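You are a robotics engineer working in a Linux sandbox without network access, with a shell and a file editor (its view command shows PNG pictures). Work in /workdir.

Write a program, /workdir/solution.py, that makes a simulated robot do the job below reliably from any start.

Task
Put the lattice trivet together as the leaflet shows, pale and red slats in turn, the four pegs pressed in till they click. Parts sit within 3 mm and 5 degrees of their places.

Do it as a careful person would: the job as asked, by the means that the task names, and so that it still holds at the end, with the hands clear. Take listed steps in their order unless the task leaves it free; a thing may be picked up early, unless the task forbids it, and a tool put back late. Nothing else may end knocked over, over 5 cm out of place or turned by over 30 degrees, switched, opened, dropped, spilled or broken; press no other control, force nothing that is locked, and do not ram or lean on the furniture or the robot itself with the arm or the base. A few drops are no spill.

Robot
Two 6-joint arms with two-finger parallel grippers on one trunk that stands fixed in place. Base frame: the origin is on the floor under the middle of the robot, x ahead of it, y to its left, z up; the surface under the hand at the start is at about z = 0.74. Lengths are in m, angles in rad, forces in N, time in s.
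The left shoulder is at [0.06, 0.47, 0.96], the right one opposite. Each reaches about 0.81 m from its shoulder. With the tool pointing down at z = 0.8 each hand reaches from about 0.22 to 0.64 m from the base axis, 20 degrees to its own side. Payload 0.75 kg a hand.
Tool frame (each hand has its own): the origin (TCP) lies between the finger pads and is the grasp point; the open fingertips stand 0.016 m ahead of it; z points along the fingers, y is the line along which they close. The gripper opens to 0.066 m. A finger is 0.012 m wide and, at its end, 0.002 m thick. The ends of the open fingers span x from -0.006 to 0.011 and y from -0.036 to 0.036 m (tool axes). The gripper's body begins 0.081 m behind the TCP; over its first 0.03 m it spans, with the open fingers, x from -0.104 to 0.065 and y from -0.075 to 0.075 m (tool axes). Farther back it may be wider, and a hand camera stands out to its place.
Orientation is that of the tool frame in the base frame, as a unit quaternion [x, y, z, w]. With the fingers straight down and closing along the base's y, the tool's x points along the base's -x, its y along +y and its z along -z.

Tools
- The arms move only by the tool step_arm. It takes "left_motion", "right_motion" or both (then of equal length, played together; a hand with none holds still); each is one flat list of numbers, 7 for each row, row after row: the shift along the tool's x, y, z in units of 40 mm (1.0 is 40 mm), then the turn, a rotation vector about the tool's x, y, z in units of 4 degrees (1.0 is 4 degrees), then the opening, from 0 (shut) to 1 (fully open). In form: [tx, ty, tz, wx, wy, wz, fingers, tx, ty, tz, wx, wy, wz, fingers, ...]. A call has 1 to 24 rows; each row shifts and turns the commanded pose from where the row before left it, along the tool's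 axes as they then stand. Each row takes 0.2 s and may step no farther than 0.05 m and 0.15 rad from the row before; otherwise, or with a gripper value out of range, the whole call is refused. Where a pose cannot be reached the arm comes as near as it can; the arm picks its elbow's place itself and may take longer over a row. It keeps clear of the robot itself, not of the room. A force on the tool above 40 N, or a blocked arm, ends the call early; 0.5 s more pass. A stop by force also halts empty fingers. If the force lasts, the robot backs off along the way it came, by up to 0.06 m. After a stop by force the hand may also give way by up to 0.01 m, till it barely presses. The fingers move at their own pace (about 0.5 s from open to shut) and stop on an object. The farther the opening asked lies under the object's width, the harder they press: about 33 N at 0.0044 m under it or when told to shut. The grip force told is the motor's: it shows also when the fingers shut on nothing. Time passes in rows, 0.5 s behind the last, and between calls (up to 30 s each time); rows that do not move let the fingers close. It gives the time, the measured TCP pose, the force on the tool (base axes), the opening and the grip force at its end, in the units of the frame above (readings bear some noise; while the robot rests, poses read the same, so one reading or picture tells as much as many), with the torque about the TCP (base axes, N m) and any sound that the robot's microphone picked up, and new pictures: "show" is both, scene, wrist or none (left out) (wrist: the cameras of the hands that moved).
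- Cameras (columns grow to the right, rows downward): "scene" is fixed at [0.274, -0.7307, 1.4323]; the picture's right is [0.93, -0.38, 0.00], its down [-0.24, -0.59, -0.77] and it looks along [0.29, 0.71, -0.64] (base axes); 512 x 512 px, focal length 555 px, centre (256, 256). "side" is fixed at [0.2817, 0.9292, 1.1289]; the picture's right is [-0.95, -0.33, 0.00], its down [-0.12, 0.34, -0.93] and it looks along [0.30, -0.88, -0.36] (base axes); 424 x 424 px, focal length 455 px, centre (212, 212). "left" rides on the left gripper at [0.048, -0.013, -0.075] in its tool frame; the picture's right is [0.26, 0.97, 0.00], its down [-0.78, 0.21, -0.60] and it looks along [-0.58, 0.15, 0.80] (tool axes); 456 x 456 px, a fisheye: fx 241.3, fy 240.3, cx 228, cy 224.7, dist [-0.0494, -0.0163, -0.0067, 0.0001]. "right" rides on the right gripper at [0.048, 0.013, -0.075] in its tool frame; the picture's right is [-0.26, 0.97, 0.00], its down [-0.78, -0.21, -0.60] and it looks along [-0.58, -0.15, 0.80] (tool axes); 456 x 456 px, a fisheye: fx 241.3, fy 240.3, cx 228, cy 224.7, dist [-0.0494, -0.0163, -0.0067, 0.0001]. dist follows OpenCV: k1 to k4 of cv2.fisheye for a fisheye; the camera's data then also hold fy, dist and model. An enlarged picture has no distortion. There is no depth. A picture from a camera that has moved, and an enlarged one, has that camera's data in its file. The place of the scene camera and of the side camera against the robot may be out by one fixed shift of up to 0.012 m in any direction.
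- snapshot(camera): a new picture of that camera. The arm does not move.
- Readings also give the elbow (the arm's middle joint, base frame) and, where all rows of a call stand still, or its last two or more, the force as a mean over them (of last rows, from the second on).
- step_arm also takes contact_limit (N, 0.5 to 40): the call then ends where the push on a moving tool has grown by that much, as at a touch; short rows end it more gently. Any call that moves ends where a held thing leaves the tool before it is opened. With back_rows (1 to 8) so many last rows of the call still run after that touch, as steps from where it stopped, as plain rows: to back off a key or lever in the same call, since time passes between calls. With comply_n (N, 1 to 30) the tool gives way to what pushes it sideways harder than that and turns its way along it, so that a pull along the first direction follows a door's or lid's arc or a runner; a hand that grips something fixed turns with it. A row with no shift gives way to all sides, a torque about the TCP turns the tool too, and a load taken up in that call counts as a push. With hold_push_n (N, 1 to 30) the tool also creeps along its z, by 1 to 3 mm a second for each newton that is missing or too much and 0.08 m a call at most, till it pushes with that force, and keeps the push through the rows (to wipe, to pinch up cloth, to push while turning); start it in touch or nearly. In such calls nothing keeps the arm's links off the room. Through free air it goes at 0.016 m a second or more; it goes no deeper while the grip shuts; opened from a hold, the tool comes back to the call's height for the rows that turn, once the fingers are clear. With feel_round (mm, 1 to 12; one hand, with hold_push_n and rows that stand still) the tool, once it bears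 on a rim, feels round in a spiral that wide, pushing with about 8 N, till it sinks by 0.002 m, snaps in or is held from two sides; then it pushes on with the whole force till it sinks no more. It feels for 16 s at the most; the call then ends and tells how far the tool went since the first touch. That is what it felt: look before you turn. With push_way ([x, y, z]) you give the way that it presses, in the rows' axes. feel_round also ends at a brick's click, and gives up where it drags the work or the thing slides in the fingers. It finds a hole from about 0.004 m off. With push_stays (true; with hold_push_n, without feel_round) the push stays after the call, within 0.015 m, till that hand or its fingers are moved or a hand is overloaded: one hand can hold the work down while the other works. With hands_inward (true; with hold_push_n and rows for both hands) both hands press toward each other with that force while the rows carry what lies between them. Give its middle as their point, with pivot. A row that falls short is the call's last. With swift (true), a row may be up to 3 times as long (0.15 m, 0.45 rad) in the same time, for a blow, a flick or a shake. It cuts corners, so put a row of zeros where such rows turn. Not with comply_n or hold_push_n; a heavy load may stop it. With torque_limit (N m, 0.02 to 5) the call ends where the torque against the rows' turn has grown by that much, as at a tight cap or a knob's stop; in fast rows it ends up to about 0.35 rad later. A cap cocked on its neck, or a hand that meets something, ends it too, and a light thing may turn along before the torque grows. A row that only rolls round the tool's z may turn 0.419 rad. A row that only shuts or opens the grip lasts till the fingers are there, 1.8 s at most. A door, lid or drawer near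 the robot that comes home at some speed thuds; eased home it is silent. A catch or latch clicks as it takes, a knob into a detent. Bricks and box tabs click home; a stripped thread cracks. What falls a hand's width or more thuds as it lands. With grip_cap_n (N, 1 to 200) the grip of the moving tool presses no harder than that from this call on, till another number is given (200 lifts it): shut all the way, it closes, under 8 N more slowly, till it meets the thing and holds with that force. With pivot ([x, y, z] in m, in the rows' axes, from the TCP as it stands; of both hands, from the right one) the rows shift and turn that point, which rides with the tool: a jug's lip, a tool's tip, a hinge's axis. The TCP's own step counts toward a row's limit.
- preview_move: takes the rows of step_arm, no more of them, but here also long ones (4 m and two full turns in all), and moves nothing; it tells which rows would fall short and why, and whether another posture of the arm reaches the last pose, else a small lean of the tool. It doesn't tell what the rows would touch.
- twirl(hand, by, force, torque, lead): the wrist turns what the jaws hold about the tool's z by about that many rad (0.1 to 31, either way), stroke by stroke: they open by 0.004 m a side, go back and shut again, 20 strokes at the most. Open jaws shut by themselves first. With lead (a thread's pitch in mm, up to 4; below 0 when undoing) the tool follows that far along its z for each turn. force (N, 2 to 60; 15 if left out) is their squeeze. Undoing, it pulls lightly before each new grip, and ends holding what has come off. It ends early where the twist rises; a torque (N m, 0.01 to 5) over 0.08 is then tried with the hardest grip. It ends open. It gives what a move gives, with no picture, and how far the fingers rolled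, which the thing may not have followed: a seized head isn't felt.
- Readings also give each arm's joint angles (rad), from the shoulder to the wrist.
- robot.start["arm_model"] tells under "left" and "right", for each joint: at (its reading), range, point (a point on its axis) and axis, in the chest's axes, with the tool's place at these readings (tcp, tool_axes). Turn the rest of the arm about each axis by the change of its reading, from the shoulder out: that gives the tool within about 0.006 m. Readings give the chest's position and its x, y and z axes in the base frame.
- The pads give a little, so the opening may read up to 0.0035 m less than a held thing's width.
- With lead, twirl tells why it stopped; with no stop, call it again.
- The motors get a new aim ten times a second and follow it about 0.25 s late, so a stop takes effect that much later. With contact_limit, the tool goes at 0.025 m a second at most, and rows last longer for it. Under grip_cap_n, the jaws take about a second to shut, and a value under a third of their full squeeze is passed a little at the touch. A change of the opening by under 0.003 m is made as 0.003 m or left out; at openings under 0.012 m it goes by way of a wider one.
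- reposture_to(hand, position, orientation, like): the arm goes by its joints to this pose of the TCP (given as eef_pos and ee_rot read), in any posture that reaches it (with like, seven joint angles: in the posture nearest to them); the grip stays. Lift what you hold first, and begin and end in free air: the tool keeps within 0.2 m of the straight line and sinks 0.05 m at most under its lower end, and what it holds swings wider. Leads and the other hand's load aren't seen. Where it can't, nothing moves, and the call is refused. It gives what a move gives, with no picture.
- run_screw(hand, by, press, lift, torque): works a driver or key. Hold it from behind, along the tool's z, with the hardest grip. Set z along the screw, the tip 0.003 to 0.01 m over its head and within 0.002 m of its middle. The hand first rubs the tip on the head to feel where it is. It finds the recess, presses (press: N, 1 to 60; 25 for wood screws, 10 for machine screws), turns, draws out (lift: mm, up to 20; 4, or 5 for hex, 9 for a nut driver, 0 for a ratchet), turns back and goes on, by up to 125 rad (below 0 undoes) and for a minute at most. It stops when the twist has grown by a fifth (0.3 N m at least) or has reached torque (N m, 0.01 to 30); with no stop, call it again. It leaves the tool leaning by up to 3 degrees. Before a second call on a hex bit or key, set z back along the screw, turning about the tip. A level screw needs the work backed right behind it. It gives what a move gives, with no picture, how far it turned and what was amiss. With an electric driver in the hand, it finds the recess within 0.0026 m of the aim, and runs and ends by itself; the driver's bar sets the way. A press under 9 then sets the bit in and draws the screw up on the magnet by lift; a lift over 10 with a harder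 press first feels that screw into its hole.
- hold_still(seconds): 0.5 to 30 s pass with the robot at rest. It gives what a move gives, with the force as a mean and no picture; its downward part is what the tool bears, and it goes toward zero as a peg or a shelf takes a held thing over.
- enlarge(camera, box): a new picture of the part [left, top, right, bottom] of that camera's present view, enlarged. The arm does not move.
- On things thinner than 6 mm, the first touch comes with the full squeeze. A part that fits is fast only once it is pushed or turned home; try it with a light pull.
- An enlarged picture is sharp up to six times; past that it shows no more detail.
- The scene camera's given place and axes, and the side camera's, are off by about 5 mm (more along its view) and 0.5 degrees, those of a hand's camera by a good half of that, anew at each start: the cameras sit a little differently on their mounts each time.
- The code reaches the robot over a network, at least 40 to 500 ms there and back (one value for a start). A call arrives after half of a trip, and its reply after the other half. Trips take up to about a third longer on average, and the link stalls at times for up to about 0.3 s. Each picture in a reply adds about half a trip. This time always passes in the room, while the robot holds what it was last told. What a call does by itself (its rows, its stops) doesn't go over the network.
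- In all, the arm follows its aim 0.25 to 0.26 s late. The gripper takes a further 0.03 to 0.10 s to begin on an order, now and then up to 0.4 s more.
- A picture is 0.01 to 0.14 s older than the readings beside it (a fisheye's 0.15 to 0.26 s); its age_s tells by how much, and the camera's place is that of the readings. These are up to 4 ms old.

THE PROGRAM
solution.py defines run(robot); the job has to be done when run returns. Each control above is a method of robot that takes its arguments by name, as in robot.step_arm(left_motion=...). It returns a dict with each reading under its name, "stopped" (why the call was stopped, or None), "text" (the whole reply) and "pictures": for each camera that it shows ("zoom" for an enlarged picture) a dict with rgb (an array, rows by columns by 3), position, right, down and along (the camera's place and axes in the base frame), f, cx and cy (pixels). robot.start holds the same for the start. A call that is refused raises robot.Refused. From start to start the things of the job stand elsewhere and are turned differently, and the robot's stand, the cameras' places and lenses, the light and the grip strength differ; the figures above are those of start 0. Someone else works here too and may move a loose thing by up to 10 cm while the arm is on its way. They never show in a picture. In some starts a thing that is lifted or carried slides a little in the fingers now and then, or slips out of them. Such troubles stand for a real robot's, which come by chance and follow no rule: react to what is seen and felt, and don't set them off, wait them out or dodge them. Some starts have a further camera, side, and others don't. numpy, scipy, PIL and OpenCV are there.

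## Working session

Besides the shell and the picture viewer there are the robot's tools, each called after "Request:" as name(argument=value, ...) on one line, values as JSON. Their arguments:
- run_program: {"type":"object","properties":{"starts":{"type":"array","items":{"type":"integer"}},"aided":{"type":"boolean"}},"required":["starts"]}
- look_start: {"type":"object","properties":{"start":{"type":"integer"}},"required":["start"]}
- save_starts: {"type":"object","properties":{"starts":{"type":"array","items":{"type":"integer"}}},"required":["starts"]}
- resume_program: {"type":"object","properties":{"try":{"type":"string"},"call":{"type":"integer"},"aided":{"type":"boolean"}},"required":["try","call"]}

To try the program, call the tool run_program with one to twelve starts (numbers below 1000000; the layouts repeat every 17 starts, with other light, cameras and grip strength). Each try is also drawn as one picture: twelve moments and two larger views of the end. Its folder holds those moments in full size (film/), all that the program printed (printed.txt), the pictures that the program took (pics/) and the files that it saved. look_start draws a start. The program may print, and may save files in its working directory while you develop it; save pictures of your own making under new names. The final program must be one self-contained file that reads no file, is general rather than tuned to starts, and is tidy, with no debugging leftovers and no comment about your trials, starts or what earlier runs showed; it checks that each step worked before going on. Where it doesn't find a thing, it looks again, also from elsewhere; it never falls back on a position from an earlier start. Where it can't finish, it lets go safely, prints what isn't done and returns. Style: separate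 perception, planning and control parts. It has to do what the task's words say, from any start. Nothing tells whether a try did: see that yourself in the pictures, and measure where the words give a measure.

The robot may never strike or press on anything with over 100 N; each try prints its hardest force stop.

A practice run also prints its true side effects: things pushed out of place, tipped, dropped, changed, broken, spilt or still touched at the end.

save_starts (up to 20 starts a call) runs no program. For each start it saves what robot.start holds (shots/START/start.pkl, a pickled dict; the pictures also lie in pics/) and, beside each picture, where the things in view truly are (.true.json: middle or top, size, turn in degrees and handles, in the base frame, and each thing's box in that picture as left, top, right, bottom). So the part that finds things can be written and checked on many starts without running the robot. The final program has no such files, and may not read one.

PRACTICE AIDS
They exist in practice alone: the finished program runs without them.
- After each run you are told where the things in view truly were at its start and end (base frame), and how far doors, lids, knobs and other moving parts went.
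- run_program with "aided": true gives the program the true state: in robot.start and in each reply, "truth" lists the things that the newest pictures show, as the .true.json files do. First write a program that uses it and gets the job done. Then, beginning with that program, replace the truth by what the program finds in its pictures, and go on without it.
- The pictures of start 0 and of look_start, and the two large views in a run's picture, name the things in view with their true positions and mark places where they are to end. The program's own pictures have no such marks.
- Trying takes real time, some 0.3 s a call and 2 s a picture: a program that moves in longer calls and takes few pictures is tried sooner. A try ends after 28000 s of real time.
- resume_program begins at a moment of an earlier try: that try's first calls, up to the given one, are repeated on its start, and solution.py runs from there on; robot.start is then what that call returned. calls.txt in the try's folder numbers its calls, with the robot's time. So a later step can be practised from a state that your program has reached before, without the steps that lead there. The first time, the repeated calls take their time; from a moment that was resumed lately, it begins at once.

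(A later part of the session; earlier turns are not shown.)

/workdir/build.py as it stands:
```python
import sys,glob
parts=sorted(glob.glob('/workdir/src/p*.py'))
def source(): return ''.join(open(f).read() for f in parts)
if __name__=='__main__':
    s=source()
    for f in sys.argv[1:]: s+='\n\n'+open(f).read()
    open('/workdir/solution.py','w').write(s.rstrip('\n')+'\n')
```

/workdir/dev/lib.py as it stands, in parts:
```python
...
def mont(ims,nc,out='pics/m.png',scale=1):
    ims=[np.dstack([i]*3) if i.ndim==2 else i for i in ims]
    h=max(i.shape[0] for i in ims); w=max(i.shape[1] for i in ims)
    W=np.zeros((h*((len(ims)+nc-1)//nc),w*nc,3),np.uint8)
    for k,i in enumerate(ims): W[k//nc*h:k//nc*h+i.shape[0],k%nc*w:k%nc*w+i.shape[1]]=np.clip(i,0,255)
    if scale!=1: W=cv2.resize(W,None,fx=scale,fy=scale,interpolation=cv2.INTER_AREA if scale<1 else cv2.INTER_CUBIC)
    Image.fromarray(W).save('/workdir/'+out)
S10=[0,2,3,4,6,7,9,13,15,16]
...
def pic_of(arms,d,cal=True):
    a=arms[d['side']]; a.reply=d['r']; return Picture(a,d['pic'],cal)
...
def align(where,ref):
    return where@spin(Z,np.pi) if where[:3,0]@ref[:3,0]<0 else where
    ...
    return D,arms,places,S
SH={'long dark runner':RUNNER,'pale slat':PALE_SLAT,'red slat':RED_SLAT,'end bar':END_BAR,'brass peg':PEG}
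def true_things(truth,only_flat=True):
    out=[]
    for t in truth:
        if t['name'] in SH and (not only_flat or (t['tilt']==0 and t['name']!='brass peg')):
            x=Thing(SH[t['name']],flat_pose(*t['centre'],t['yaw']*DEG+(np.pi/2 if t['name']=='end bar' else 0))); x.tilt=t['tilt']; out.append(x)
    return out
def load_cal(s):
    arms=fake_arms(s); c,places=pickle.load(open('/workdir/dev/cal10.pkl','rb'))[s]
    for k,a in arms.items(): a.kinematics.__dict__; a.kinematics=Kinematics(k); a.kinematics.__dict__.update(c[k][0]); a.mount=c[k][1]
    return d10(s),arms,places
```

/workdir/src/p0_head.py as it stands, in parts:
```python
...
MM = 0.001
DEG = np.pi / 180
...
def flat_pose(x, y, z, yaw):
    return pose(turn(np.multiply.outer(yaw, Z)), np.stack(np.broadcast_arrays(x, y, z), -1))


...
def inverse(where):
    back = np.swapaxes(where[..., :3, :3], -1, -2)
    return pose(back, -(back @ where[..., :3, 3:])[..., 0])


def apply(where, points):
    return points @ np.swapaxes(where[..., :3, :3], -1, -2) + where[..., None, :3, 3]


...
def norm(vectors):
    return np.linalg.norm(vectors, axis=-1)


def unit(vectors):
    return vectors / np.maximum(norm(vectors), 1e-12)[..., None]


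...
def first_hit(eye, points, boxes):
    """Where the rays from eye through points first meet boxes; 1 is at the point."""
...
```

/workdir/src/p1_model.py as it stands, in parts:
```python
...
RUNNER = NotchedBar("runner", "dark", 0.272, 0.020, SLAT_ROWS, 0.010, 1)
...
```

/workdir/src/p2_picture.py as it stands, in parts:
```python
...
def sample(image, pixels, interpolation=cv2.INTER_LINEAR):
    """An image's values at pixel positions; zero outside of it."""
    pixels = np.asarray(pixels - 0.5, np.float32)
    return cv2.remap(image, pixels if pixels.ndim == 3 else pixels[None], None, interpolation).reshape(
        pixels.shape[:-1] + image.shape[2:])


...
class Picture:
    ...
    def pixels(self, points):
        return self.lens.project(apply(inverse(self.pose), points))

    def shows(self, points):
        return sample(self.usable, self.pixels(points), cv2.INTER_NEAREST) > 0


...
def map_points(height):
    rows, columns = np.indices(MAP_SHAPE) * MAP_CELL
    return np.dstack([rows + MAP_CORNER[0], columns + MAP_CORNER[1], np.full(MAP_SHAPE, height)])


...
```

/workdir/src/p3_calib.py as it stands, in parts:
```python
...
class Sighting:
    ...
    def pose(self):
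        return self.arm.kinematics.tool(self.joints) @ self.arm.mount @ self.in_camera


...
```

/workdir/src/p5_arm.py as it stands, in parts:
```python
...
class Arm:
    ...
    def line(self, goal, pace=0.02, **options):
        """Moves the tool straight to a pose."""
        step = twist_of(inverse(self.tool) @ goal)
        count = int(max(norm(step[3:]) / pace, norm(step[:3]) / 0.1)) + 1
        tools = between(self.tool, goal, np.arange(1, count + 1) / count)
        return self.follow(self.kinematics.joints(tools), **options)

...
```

View /workdir/pics/m.png

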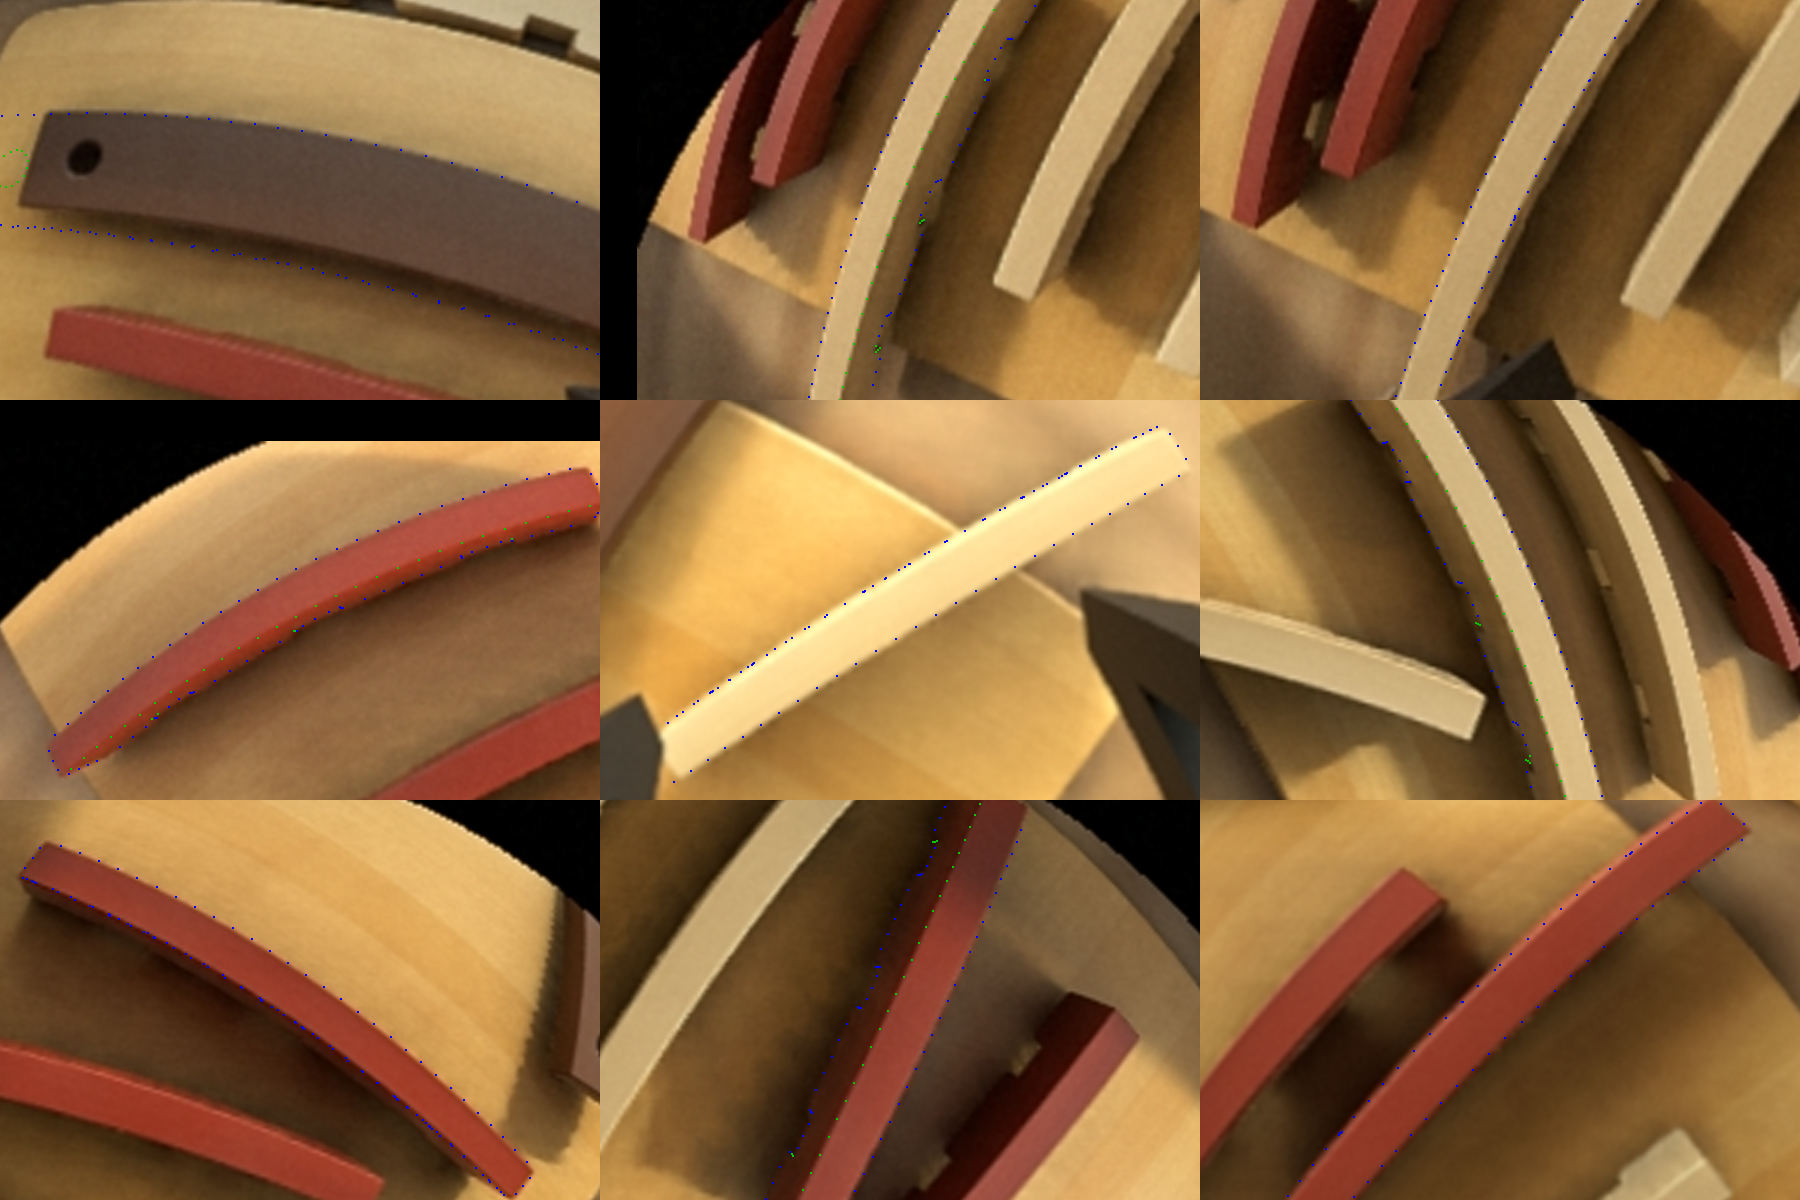

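```bash
cd /workdir; cat > dev/c9.py <<'E'
from lib import *
pts={}
for s in S10:
    D,arms,places=load_cal(s); TT=true_things(D['truth'])
    tf=[t for t in D['truth'] if 'frame' in t['name']][0]
    G=places[0]@inverse(align(flat_pose(*tf['centre'][:2],.765,tf['yaw']*DEG),places[0]))
    boards=[flat_pose(*t['centre'][:2],.75,t['yaw']*DEG) for t in D['truth'] if 'board' in t['name']]
    for k,d in enumerate(D['log']):
        if d['tag']=='frame': continue
        p=pic_of(arms,d); eye=p.pose[:3,3]
        P=map_points(.745)[50:330:6,::6].reshape(-1,3); P=P[p.shows(P)&(unit(eye-P)[:,2]>.55)&(np.abs(P[:,1])<.6)]
        L=sample(p.log,p.pixels(P)); ref=np.median(L,0)
        def add(n,Q):
            Q=Q[p.shows(Q)&(unit(eye-Q)[:,2]>.6)]
            if len(Q): pts.setdefault(n,[]).append(sample(p.log,p.pixels(Q))-ref)
        for t in TT:
            xs=np.array([-64,-21,21,64])*MM if t.shape is RUNNER else np.array([-55,-21,21,55])*MM
            add(t.shape.name,apply(G@t.pose,np.c_[xs,0*xs,0*xs+t.shape.size[2]/2]))
        for t in D['truth']:
            if t['name']=='brass peg' and d['tag']=='close brass peg':
                c=apply(G,np.array([t['centre']]))[0]
                if norm(c[:2]-eye[:2])<.08: add('peg',c+np.random.randn(6,3)*.001)
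        rng=np.random.default_rng(k)
        for B in boards:
            Q=apply(G@B,np.c_[rng.uniform(-.11,.11,25),rng.uniform(-.155,.155,25),np.zeros(25)])
            free=np.all([first_hit(apply(inverse(G@t.pose),eye[None])[0],apply(inverse(G@t.pose),Q),t.shape.bounds[None]+np.array([[-.004],[.004]]))>1 for t in TT],0)
            add('board',Q[free])
        add('table',np.c_[rng.uniform(.25,.33,12),rng.uniform(-.5,.5,12),np.full(12,.74)])
        add('table',np.c_[rng.uniform(.77,.82,6),rng.choice([-.33,.33],6),np.full(6,.74)])
col={'board':(200,200,0),'table':(255,150,60),'runner':(0,0,0),'end bar':(90,90,90),'pale slat':(0,120,255),'red slat':(255,0,0),'peg':(0,200,0)}
ims=[]
for fx,fy,rx,ry_ in(((0,1,-1),(1,-1,0),(-.7,1.3),(-.3,.9)),((0,1,-1),(0,1,0),(-.7,1.3),(-1.6,.6)),((1,-1,0),(0,1,0),(-.3,.9),(-1.6,.6))):
    im=np.full((600,600,3),255,np.uint8)
    for v in np.arange(-2,2,.2):
        x=int((v-rx[0])/(rx[1]-rx[0])*600); y=int(600-(v-ry_[0])/(ry_[1]-ry_[0])*600)
        cv2.line(im,(x,0),(x,600),(225,)*3); cv2.line(im,(0,y),(600,y),(225,)*3); cv2.putText(im,f'{v:.1f}',(x,595),0,.4,(0,0,0)); cv2.putText(im,f'{v:.1f}',(0,y),0,.4,(0,0,0))
    for n,c in col.items():
        A=np.vstack(pts[n])
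        for x,y in zip(A@fx,A@fy): cv2.circle(im,(int((x-rx[0])/(rx[1]-rx[0])*600),int(600-(y-ry_[0])/(ry_[1]-ry_[0])*600)),1,c,-1)
    ims.append(im)
mont(ims,3)
for n in col: A=np.vstack(pts[n]); print(n,len(A),np.median(A,0))
E
python3 dev/c9.py
```

```text
board 1646 [0.17 0.16 0.05]
table 524 [0.04 0.06 0.09]
runner 564 [-0.49 -0.56 -0.43]
end bar 334 [-0.46 -0.52 -0.35]
pale slat 462 [0.24 0.33 0.4 ]
red slat 341 [-0.03 -0.49 -0.38]
peg 312 [-0.15 -0.28 -0.85]
```

View /workdir/pics/m.png

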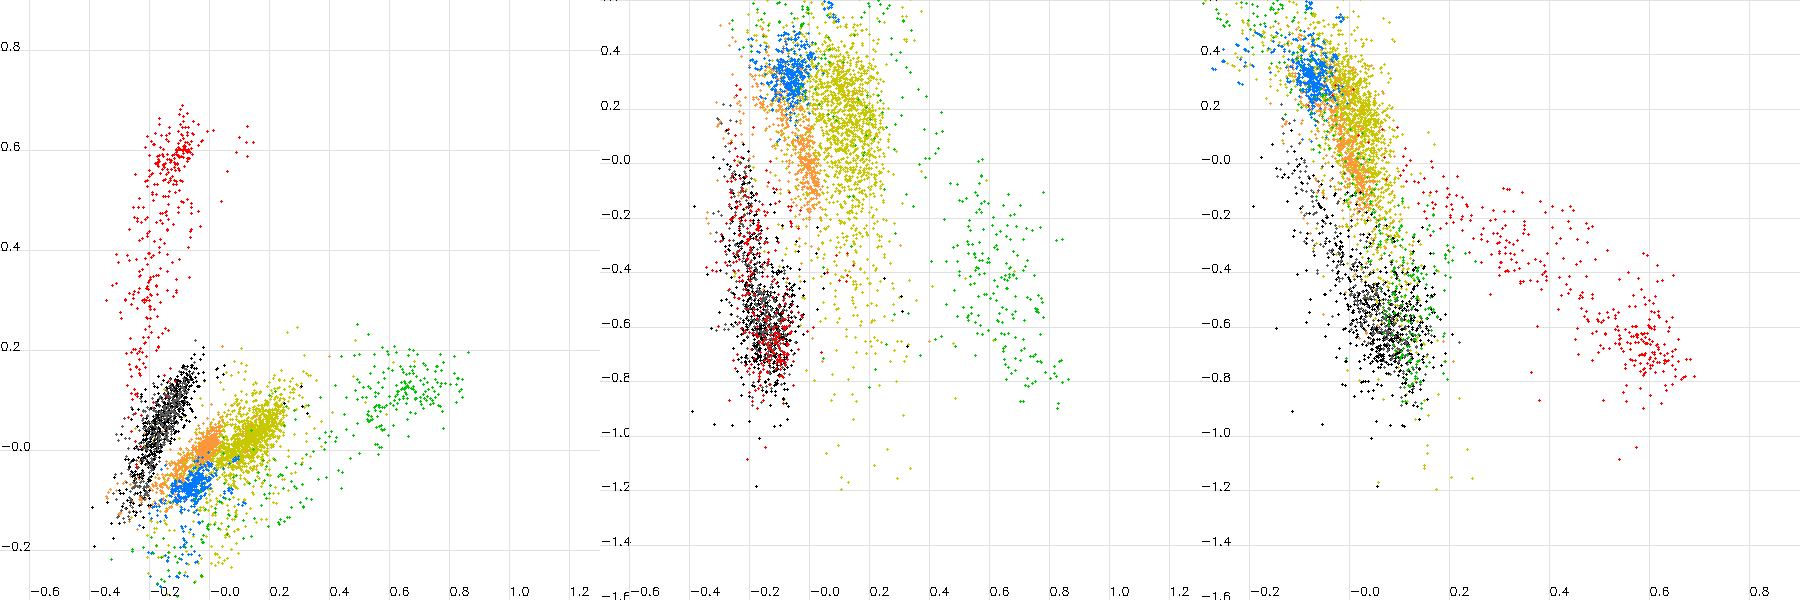

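```bash
cd /workdir; ls; ls src dev runs; wc -l src/*.py dev/*.py; cat src/p0_head.py src/p1_model.py
```

```text
build.py
dev
lay.py
pics
runs
shots
solution.py
src
start0
dev:
a1.py
a10.py
a2.py
a3.py
a4.py
a5.py
a6.py
a7.py
a8.py
a9.py
b1.py
b2.py
b3.py
b4.py
b5.py
c1.py
c2.py
c3.py
c4.py
c5.py
c6.py
c7.py
c8.py
c9.py
cal10.pkl
cam0.py
fit0.py
frames10.pkl
kin.py
kin0.py
lib.py
mont.py
parts10.pkl
poses4.pkl
r1.py
res4.pkl
t1.py
x0.py

runs:
002_start0
003_start0
004_start0
005_start0
005_start9
006_start0
007_start0
008_start0
009_start0
009_start3
010_start0
010_start13
010_start15
010_start16
010_start2
010_start3
010_start4
010_start6
010_start7
010_start9

src:
p0_head.py
p1_model.py
p2_picture.py
p3_calib.py
p5_arm.py
  126 src/p0_head.py
  291 src/p1_model.py
  262 src/p2_picture.py
   69 src/p3_calib.py
  117 src/p5_arm.py
   12 dev/a1.py
   19 dev/a10.py
   10 dev/a2.py
   14 dev/a3.py
   26 dev/a4.py
   47 dev/a5.py
   30 dev/a6.py
    4 dev/a7.py
   51 dev/a8.py
   27 dev/a9.py
    9 dev/b1.py
   28 dev/b2.py
   17 dev/b3.py
   13 dev/b4.py
   26 dev/b5.py
    7 dev/c1.py
   13 dev/c2.py
    5 dev/c3.py
   20 dev/c4.py
   33 dev/c5.py
   33 dev/c6.py
   30 dev/c7.py
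   12 dev/c8.py
   42 dev/c9.py
   31 dev/cam0.py
   81 dev/fit0.py
   25 dev/kin.py
   22 dev/kin0.py
   58 dev/lib.py
    8 dev/mont.py
   56 dev/r1.py
   10 dev/t1.py
   37 dev/x0.py
 1721 total
"""Puts the lattice trivet together with two arms and their hand cameras.

The file has five parts: models (geometry, shapes, kinematics), perception,
planning, control, and the job that ties them together.
"""
import itertools

import cv2
import numpy as np
from scipy.optimize import least_squares
from scipy.spatial.transform import Rotation

MM = 0.001
DEG = np.pi / 180
X, Y, Z = np.eye(3)


class Trouble(Exception):
    """A step did not work out."""


# =============================================================================
# Models: geometry
# =============================================================================

def turn(vector):
    """Rotation matrices of rotation vectors."""
    vector = np.array(vector, float)
    return Rotation.from_rotvec(vector.reshape(-1, 3)).as_matrix().reshape(vector.shape + (3,))


def rotvec(rotation):
    """Rotation vectors of rotation matrices or poses."""
    matrix = np.array(rotation[..., :3, :3])
    return Rotation.from_matrix(matrix.reshape(-1, 3, 3)).as_rotvec().reshape(matrix.shape[:-1])


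def pose(rotation=np.eye(3), position=(0, 0, 0)):
    """Homogeneous matrices from rotations and positions."""
    rotation, position = np.asarray(rotation), np.asarray(position)
    out = np.zeros(np.broadcast_shapes(rotation.shape[:-2], position.shape[:-1]) + (4, 4))
    out[..., :3, :3], out[..., :3, 3], out[..., 3, 3] = rotation, position, 1
    return out


def shift(vector):
    return pose(position=vector)


def spin(axis, angle):
    return pose(turn(np.multiply.outer(angle, axis)))


def nudge(twist):
    """The pose of a six-vector: a rotation vector, then a shift."""
    return pose(turn(twist[..., :3]), twist[..., 3:])


def twist_of(step):
    return np.concatenate([rotvec(step), step[..., :3, 3]], -1)


def flat_pose(x, y, z, yaw):
    return pose(turn(np.multiply.outer(yaw, Z)), np.stack(np.broadcast_arrays(x, y, z), -1))


def yaw_of(where):
    return np.arctan2(where[..., 1, 0], where[..., 0, 0])


def inverse(where):
    back = np.swapaxes(where[..., :3, :3], -1, -2)
    return pose(back, -(back @ where[..., :3, 3:])[..., 0])


def apply(where, points):
    return points @ np.swapaxes(where[..., :3, :3], -1, -2) + where[..., None, :3, 3]


def between(start, end, share):
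    """Poses on the straight way from one pose to another."""
    share = np.asarray(share)[..., None]
    rotation = start[:3, :3] @ turn(share * rotvec(inverse(start) @ end))
    return pose(rotation, start[:3, 3] + share * (end[:3, 3] - start[:3, 3]))


def norm(vectors):
    return np.linalg.norm(vectors, axis=-1)


def unit(vectors):
    return vectors / np.maximum(norm(vectors), 1e-12)[..., None]


def wrap(angle, period=2 * np.pi):
    return (angle + period / 2) % period - period / 2


def combinations(*values):
    """Every combination of the given values, as one array for each of them."""
    return [grid.ravel() for grid in np.meshgrid(*values, indexing="ij")]


def box_points(box, spacing):
    """Points spread over the faces of a box, given by two opposite corners."""
    low, high = np.asarray(box, float)
    axes = [np.linspace(a, b, int(np.ceil((b - a) / spacing)) + 1) for a, b in zip(low, high)]
    points = np.stack(combinations(*axes), 1)
    return points[((points == low) | (points == high)).any(1)]


def box_distance(points, box):
    """Distance of points from a box, negative inside."""
    excess = np.maximum(box[0] - points, points - box[1])
    return norm(np.maximum(excess, 0)) + np.minimum(excess.max(-1), 0)


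def first_hit(eye, points, boxes):
    """Where the rays from eye through points first meet boxes; 1 is at the point."""
    ray = points - eye
    ray = np.where(np.abs(ray) < 1e-9, 1e-9, ray)[:, None]
    a, b = (boxes[:, 0] - eye) / ray, (boxes[:, 1] - eye) / ray
    near, far = np.minimum(a, b).max(-1), np.maximum(a, b).min(-1)
    return np.where((near < far) & (far > 0), near, np.inf).min(1)


# =============================================================================
# Models: the parts of the trivet
# =============================================================================

TABLE = 0.74
BOARD_THICKNESS = 0.010
FRAME_HEIGHT = 0.025
POCKET_DEPTH = 0.020
RUNNER_ROWS = np.array([-45, 0, 45]) * MM
SLAT_ROWS = np.array([-86, -43, 0, 43, 86]) * MM
HOLE_X, HOLE_Y = 0.130, 0.068
NOTCH_WIDTH = 0.013
CHAMFER = 0.0015


def line_edge(start, end, face, other_face, convex=True):
    """Samples of an edge: point, tangent, its faces' normals, convexity, length."""
    start, end = np.asarray(start, float), np.asarray(end, float)
    length = norm(end - start)
    count = max(3, int(length / 0.005))
    points = start + np.outer((np.arange(count) + 0.8) / (count + 0.6), end - start)
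    rest = np.r_[unit(end - start), face, other_face, convex, length / count]
    return np.c_[points, np.tile(rest, (count, 1))]


def round_edge(centre, radius, face, outward=1):
    """Samples of a cylinder's rim, or with outward -1 of a hole's."""
    angles = np.arange(16) * np.pi / 8
    spokes = np.c_[np.cos(angles), np.sin(angles), 0 * angles]
    return np.c_[centre + radius * spokes, np.cross(Z, spokes), np.tile(face, (16, 1)),
                 outward * spokes, np.ones(16), np.full(16, radius * np.pi / 8)]


def prism_edges(outline, axis, depth, pocket=False):
    """Edges of a prism that reaches from its anticlockwise outline against axis."""
    ahead = np.roll(outline, -1, 0)
    normals = unit(np.cross(ahead - outline, axis)) * (-1 if pocket else 1)
    drop, edges = -depth * axis, []
    for i, (a, b) in enumerate(zip(outline, ahead)):
        if norm(b - a) > 2 * CHAMFER:
            edges.append(line_edge(a, b, axis, normals[i]))
            edges.append(line_edge(a + drop, b + drop, axis if pocket else -axis, normals[i], not pocket))
        edges.append(line_edge(a, a + drop, normals[i - 1], normals[i], normals[i - 1] @ (b - a) < 0))
    return edges


def rectangle(half_x, half_y, z):
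    return np.array([[-half_x, -half_y, z], [half_x, -half_y, z], [half_x, half_y, z], [-half_x, half_y, z]])


class Shape:
    """A part's solid as boxes and its edges as samples, z up as in the finished trivet."""

    def __init__(self, name, material, boxes, edges):
        self.name, self.material = name, material
        self.boxes = np.sort(np.array(boxes, float), axis=1)
        self.bounds = np.array([self.boxes[:, 0].min(0), self.boxes[:, 1].max(0)])
        self.size = self.bounds[1] - self.bounds[0]
        self.edges = np.vstack(edges)
        self.points = np.vstack([box_points(box, 0.013) for box in self.boxes])

    def edges_from(self, eye):
        """The edge samples for an eye at this place in the shape's frame."""
        return self.edges

    def covers(self, eye, points):
        """Whether the rays from eye through points meet the shape's material."""
        return np.isfinite(first_hit(eye, points, self.boxes))


class NotchedBar(Shape):
    """A runner (notches up, way 1) or a slat (notches down, way -1)."""

    def __init__(self, name, material, length, height, rows, depth, way):
        half, top, side, c = length / 2, height / 2, 0.006, CHAMFER
        ends = np.r_[half, np.add.outer(rows[::-1], [NOTCH_WIDTH / 2, -NOTCH_WIDTH / 2]).ravel(), -half]
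        profile = [(-half, -top), (half, -top)]
        boxes = [[[-half, -side, -top * way], [half, side, (top - depth) * way]]]
        for a, b in ends.reshape(-1, 2):
            profile += [(a, top - depth)] * bool(a < half)
            profile += [(a, top - c), (a - c, top), (b + c, top), (b, top - c)]
            profile += [(b, top - depth)] * bool(b > -half)
            boxes.append([[a, -side, -top * way], [b, side, top * way]])
        outline = np.array([(x, -side * way, z * way) for x, z in profile])
        super().__init__(name, material, boxes, prism_edges(outline, -Y * way, 2 * side))
        self.rows = rows


class EndBar(Shape):
    def __init__(self):
        edges = prism_edges(rectangle(0.085, 0.014, 0.006), Z, 0.012)
        for x, way in itertools.product((-HOLE_Y, HOLE_Y), (-1, 1)):
            edges.append(round_edge([x, 0, 0.006 * way], 0.0047, Z * way, 0))
        super().__init__("end bar", "dark", [[[-0.085, -0.014, -0.006], [0.085, 0.014, 0.006]]], edges)


class Peg(Shape):
    """A peg with its origin in the middle of its head and its shaft along -z."""

    CYLINDERS = ((0.009, -0.006, 0.006), (0.004, -0.031, -0.006))

    def __init__(self):
        boxes = [[[-r, -r, low], [r, r, high]] for r, low, high in self.CYLINDERS]
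        edges = [round_edge([0, 0, 0.006], 0.0087, Z), round_edge([0, 0, -0.006], 0.009, -Z),
                 round_edge([0, 0, -0.031], 0.0028, -Z)]
        super().__init__("peg", "brass", boxes, edges)
        self.boxes = self.boxes * [0.8, 0.8, 1]
        self.points = self.edges[:, :3]

    def edges_from(self, eye):
        edges, towards = [self.edges], unit(eye * [1, 1, 0])
        for (radius, low, high), way in itertools.product(self.CYLINDERS, (-1, 1)):
            side = radius * way * np.cross(Z, towards)
            for a, b in ((low + MM, (low + high) / 2), ((low + high) / 2, high - MM)):
                edges.append(line_edge(side + a * Z, side + b * Z, towards, -towards))
        return np.vstack(edges)

    def covers(self, eye, points):
        ray, hit = points - eye, np.zeros(len(points), bool)
        nearest = -(ray[:, :2] @ eye[:2]) / np.maximum((ray[:, :2] ** 2).sum(1), 1e-12)
        for radius, low, high in self.CYLINDERS:
            ends = (np.array([[low], [high]]) - eye[2]) / np.where(ray[:, 2] == 0, 1e-9, ray[:, 2])
            share = np.clip(nearest, ends.min(0), ends.max(0))
            hit |= norm(eye[:2] + share[:, None] * ray[:, :2]) < radius
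        return hit


class Frame(Shape):
    """The frame with its origin in the middle of its top; its material is the grey floor."""

    OUTER, INNER, SLOT_END, SLOT_HALF = (0.145, 0.085), (0.115, 0.075), 0.1367, 0.0066

    def __init__(self):
        (ox, oy), (ix, iy), end, low = self.OUTER, self.INNER, self.SLOT_END, -FRAME_HEIGHT
        steps = np.r_[-iy, np.add.outer(RUNNER_ROWS, [-self.SLOT_HALF, self.SLOT_HALF]).ravel(), iy]
        side = [(end if i % 2 else ix, y, 0) for i in range(7) for y in steps[i:i + 2]]
        pocket = np.vstack([side, np.multiply(side, [-1, -1, 0])])
        edges = prism_edges(rectangle(ox, oy, 0), Z, FRAME_HEIGHT) + prism_edges(pocket, Z, POCKET_DEPTH, True)
        edges = [edge[edge[:, 2] > low + MM] for edge in edges]
        boxes = [[[-ox, -oy, low], [ox, oy, -POCKET_DEPTH]]]
        for way in (-1, 1):
            boxes += [[[-ox, way * iy, low], [ox, way * oy, 0]], [[way * end, -oy, low], [way * ox, oy, 0]]]
            boxes += [[[way * ix, a, low], [way * ox, b, 0]] for a, b in steps.reshape(-1, 2)]
            edges += [round_edge([way * HOLE_X, y, 0], 0.0044, Z, 0) for y in (-HOLE_Y, HOLE_Y)]
        super().__init__("frame", "grey", boxes, edges)

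    def covers(self, eye, points):
        floor = first_hit(eye, points, self.boxes[:1])
        return floor < first_hit(eye, points, self.boxes[1:] + np.array([[-1e-5], [1e-5]]))


FRAME = Frame()
RUNNER = NotchedBar("runner", "dark", 0.272, 0.020, SLAT_ROWS, 0.010, 1)
PALE_SLAT = NotchedBar("pale slat", "pale", 0.146, 0.026, RUNNER_ROWS, 0.007, -1)
RED_SLAT = NotchedBar("red slat", "red", 0.146, 0.026, RUNNER_ROWS, 0.007, -1)
END_BAR = EndBar()
PEG = Peg()

# The leaflet's steps in order: a shape and its place in the frame's frame.
STEPS = (
    [(RUNNER, flat_pose(0, y, -0.010, 0)) for y in RUNNER_ROWS]
    + [(PALE_SLAT, flat_pose(x, 0, -0.004, np.pi / 2)) for x in SLAT_ROWS[::2]]
    + [(RED_SLAT, flat_pose(x, 0, -0.004, np.pi / 2)) for x in SLAT_ROWS[1::2]]
    + [(END_BAR, flat_pose(x, 0, 0.006, np.pi / 2)) for x in (-HOLE_X, HOLE_X)]
    + [(PEG, flat_pose(x, y, 0.018, 0)) for x in (-HOLE_X, HOLE_X) for y in (-HOLE_Y, HOLE_Y)]
)


class Thing:
    """A shape at a pose, and how well the pictures bear that out."""

    def __init__(self, shape, where, score=1.0):
        self.shape, self.pose, self.score = shape, where, score

    @property
    def position(self):
        return self.pose[:3, 3]

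    @property
    def points(self):
        return apply(self.pose, self.shape.points)


# =============================================================================
# Models: the arms
# =============================================================================

UPPER_ARM = np.array([0.05955, 0, 0.3])
FOREARM = 0.3
HAND = 0.1997
JOINT_LOW = np.array([-1.6, -1.6, 0.15, -2.2, 0.12, -2.85])
JOINT_HIGH = np.array([1.6, 1.18, 2.9, 2.2, 2.1, 2.85])
FULL_OPENING = 0.066
FINGERTIP = np.array([0.0025, 0, 0.016])

# Cross sections of a finger: z, least and greatest x, inner and outer y from its pad.
FINGER = np.array([[16, -2.4, 7.4, 0, 2.6], [-20, -16, 14, 3, 18.5], [-32, -22, 16, 4.5, 22],
                   [-40, -26, 25, 5, 24], [-48, -28, 27, 5.5, 25], [-75, -21, 20, 6.5, 25]]) * MM


def finger_corners(gap, heights):
    """Corners of both fingers' cross sections, by finger, height and corner."""
    z, low, high, inner, outer = [np.interp(-heights, -FINGER[:, 0], column) for column in FINGER.T]
    corners = np.array([[x, gap / 2 + y, z] for x in (low, high) for y in (inner, outer)]).transpose(2, 0, 1)
    return np.array([corners, corners * [1, -1, 1]])


def finger_points(gap):
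    corners = finger_corners(gap, np.array([16, 11, 5, -3, -12, -22, -32, -42, -55, -68]) * MM)
    return np.vstack([corners.reshape(-1, 3), corners[:, :, 1::2].mean(2).reshape(-1, 3)])


PALM_POINTS = np.vstack([
    box_points(np.array([[-22, -75, -100], [22, 75, -70]]) * MM, 0.025),
    box_points(np.array([[-35, -30, -200], [35, 30, -90]]) * MM, 0.04),
    box_points(np.array([[38, -24, -86], [61, 24, -66]]) * MM, 0.025),
    apply(pose(turn(25 * DEG * Y), [-0.088, 0, -0.116]), box_points([[-.023, -.023, -.014], [.023, .023, .014]], .025)),
])


class Fingertips(Shape):
    """The outlines of both fingertips at a gap, about the place of the camera that sees them."""

    RIDGES = np.array([[[7.4, 2.6, 16], [12.4, 14.1, -10]], [[7.4, -0.3, 16], [-2.3, -0.3, 16]],
                       [[-2.3, -0.3, 16], [-11.5, 2.1, -10]]]) * MM

    def __init__(self, gap, camera):
        ridges = [(ridge + Y * gap / 2) * [1, way, 1] - camera for way in (1, -1) for ridge in self.RIDGES]
        edges = [line_edge(*np.linspace(a, b, 3)[i:i + 2], X, -X) for a, b in ridges for i in (0, 1)]
        super().__init__("fingertips", "dark", [[[0, 0, -1], [MM, MM, -0.9]]], edges)
        self.corners = [np.vstack(ridges[:3]), np.vstack(ridges[3:])]

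    def covers(self, eye, points):
        def flat(places):
            return np.float32((places - eye)[:, :2] / (places - eye)[:, 2:])
        hulls = [cv2.convexHull(flat(corners)) for corners in self.corners]
        return np.array([any(cv2.pointPolygonTest(hull, spot.tolist(), False) > 0 for hull in hulls)
                         for spot in flat(points)])


class Kinematics:
    """Joint readings and tool poses of one arm, with corrections of its joints, base and hand."""

    def __init__(self, side, corrections=np.zeros(18)):
        self.sign = -1 if side == "left" else 1
        self.shoulder = np.array([0.06, -0.47 * self.sign, 0.96])
        self.offsets = corrections[:6]
        self.base = shift(self.shoulder) @ nudge(corrections[6:12])
        self.hand = shift(HAND * Z) @ nudge(corrections[12:])

    def links(self, joints):
        """Poses of the elbow, the wrist and the tool."""
        q = np.moveaxis(joints + self.offsets, -1, 0)
        elbow = self.base @ spin(Z, self.sign * q[0]) @ spin(Y, q[1]) @ shift(UPPER_ARM)
        wrist = elbow @ spin(Y, q[2]) @ shift(FOREARM * Z)
        return elbow, wrist, wrist @ spin(Z, self.sign * q[3]) @ spin(Y, q[4]) @ spin(Z, self.sign * q[5]) @ self.hand

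    def tool(self, joints):
        return self.links(joints)[2]

    def joints(self, tool):
        wrist = inverse(self.base) @ tool @ inverse(self.hand)
        x, y, z = np.moveaxis(wrist[..., :3, 3], -1, 0)
        upper, skew = norm(UPPER_ARM), np.arctan2(UPPER_ARM[0], UPPER_ARM[2])
        bend = np.arccos(np.clip((x * x + y * y + z * z - upper ** 2 - FOREARM ** 2) / (2 * upper * FOREARM), -1, 1))
        waist = np.arctan2(y, x)
        shoulder = (np.arctan2(np.hypot(x, y), z) - skew
                    - np.arctan2(FOREARM * np.sin(bend), upper + FOREARM * np.cos(bend)))
        rest = inverse(spin(Z, waist) @ spin(Y, shoulder + bend + skew)) @ wrist
        return np.stack([self.sign * waist, shoulder, bend + skew,
                         self.sign * np.arctan2(rest[..., 1, 2], rest[..., 0, 2]),
                         np.arccos(np.clip(rest[..., 2, 2], -1, 1)),
                         self.sign * np.arctan2(rest[..., 2, 1], -rest[..., 2, 0])], -1) - self.offsets

    def stretch(self, tool):
        """Distance from the shoulder to the wrist."""
        return norm((tool @ inverse(self.hand))[..., :3, 3] - self.base[:3, 3])

    def reaches(self, tool, limit):
        """Whether tool poses lie within this stretch and the joints' ranges."""
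        near = self.stretch(tool) < limit
        joints = self.joints(tool[near])
        near[near] = ((joints > JOINT_LOW) & (joints < JOINT_HIGH)).all(-1)
        return near

    def shoulder_load(self, joints):
        """Torque of the arm's weight at the shoulder."""
        elbow, wrist, tool = [norm(link[..., :2, 3] - self.shoulder[:2]) for link in self.links(joints)]
        return 8.8 * elbow + 7.0 * wrist + 3.8 * tool
```

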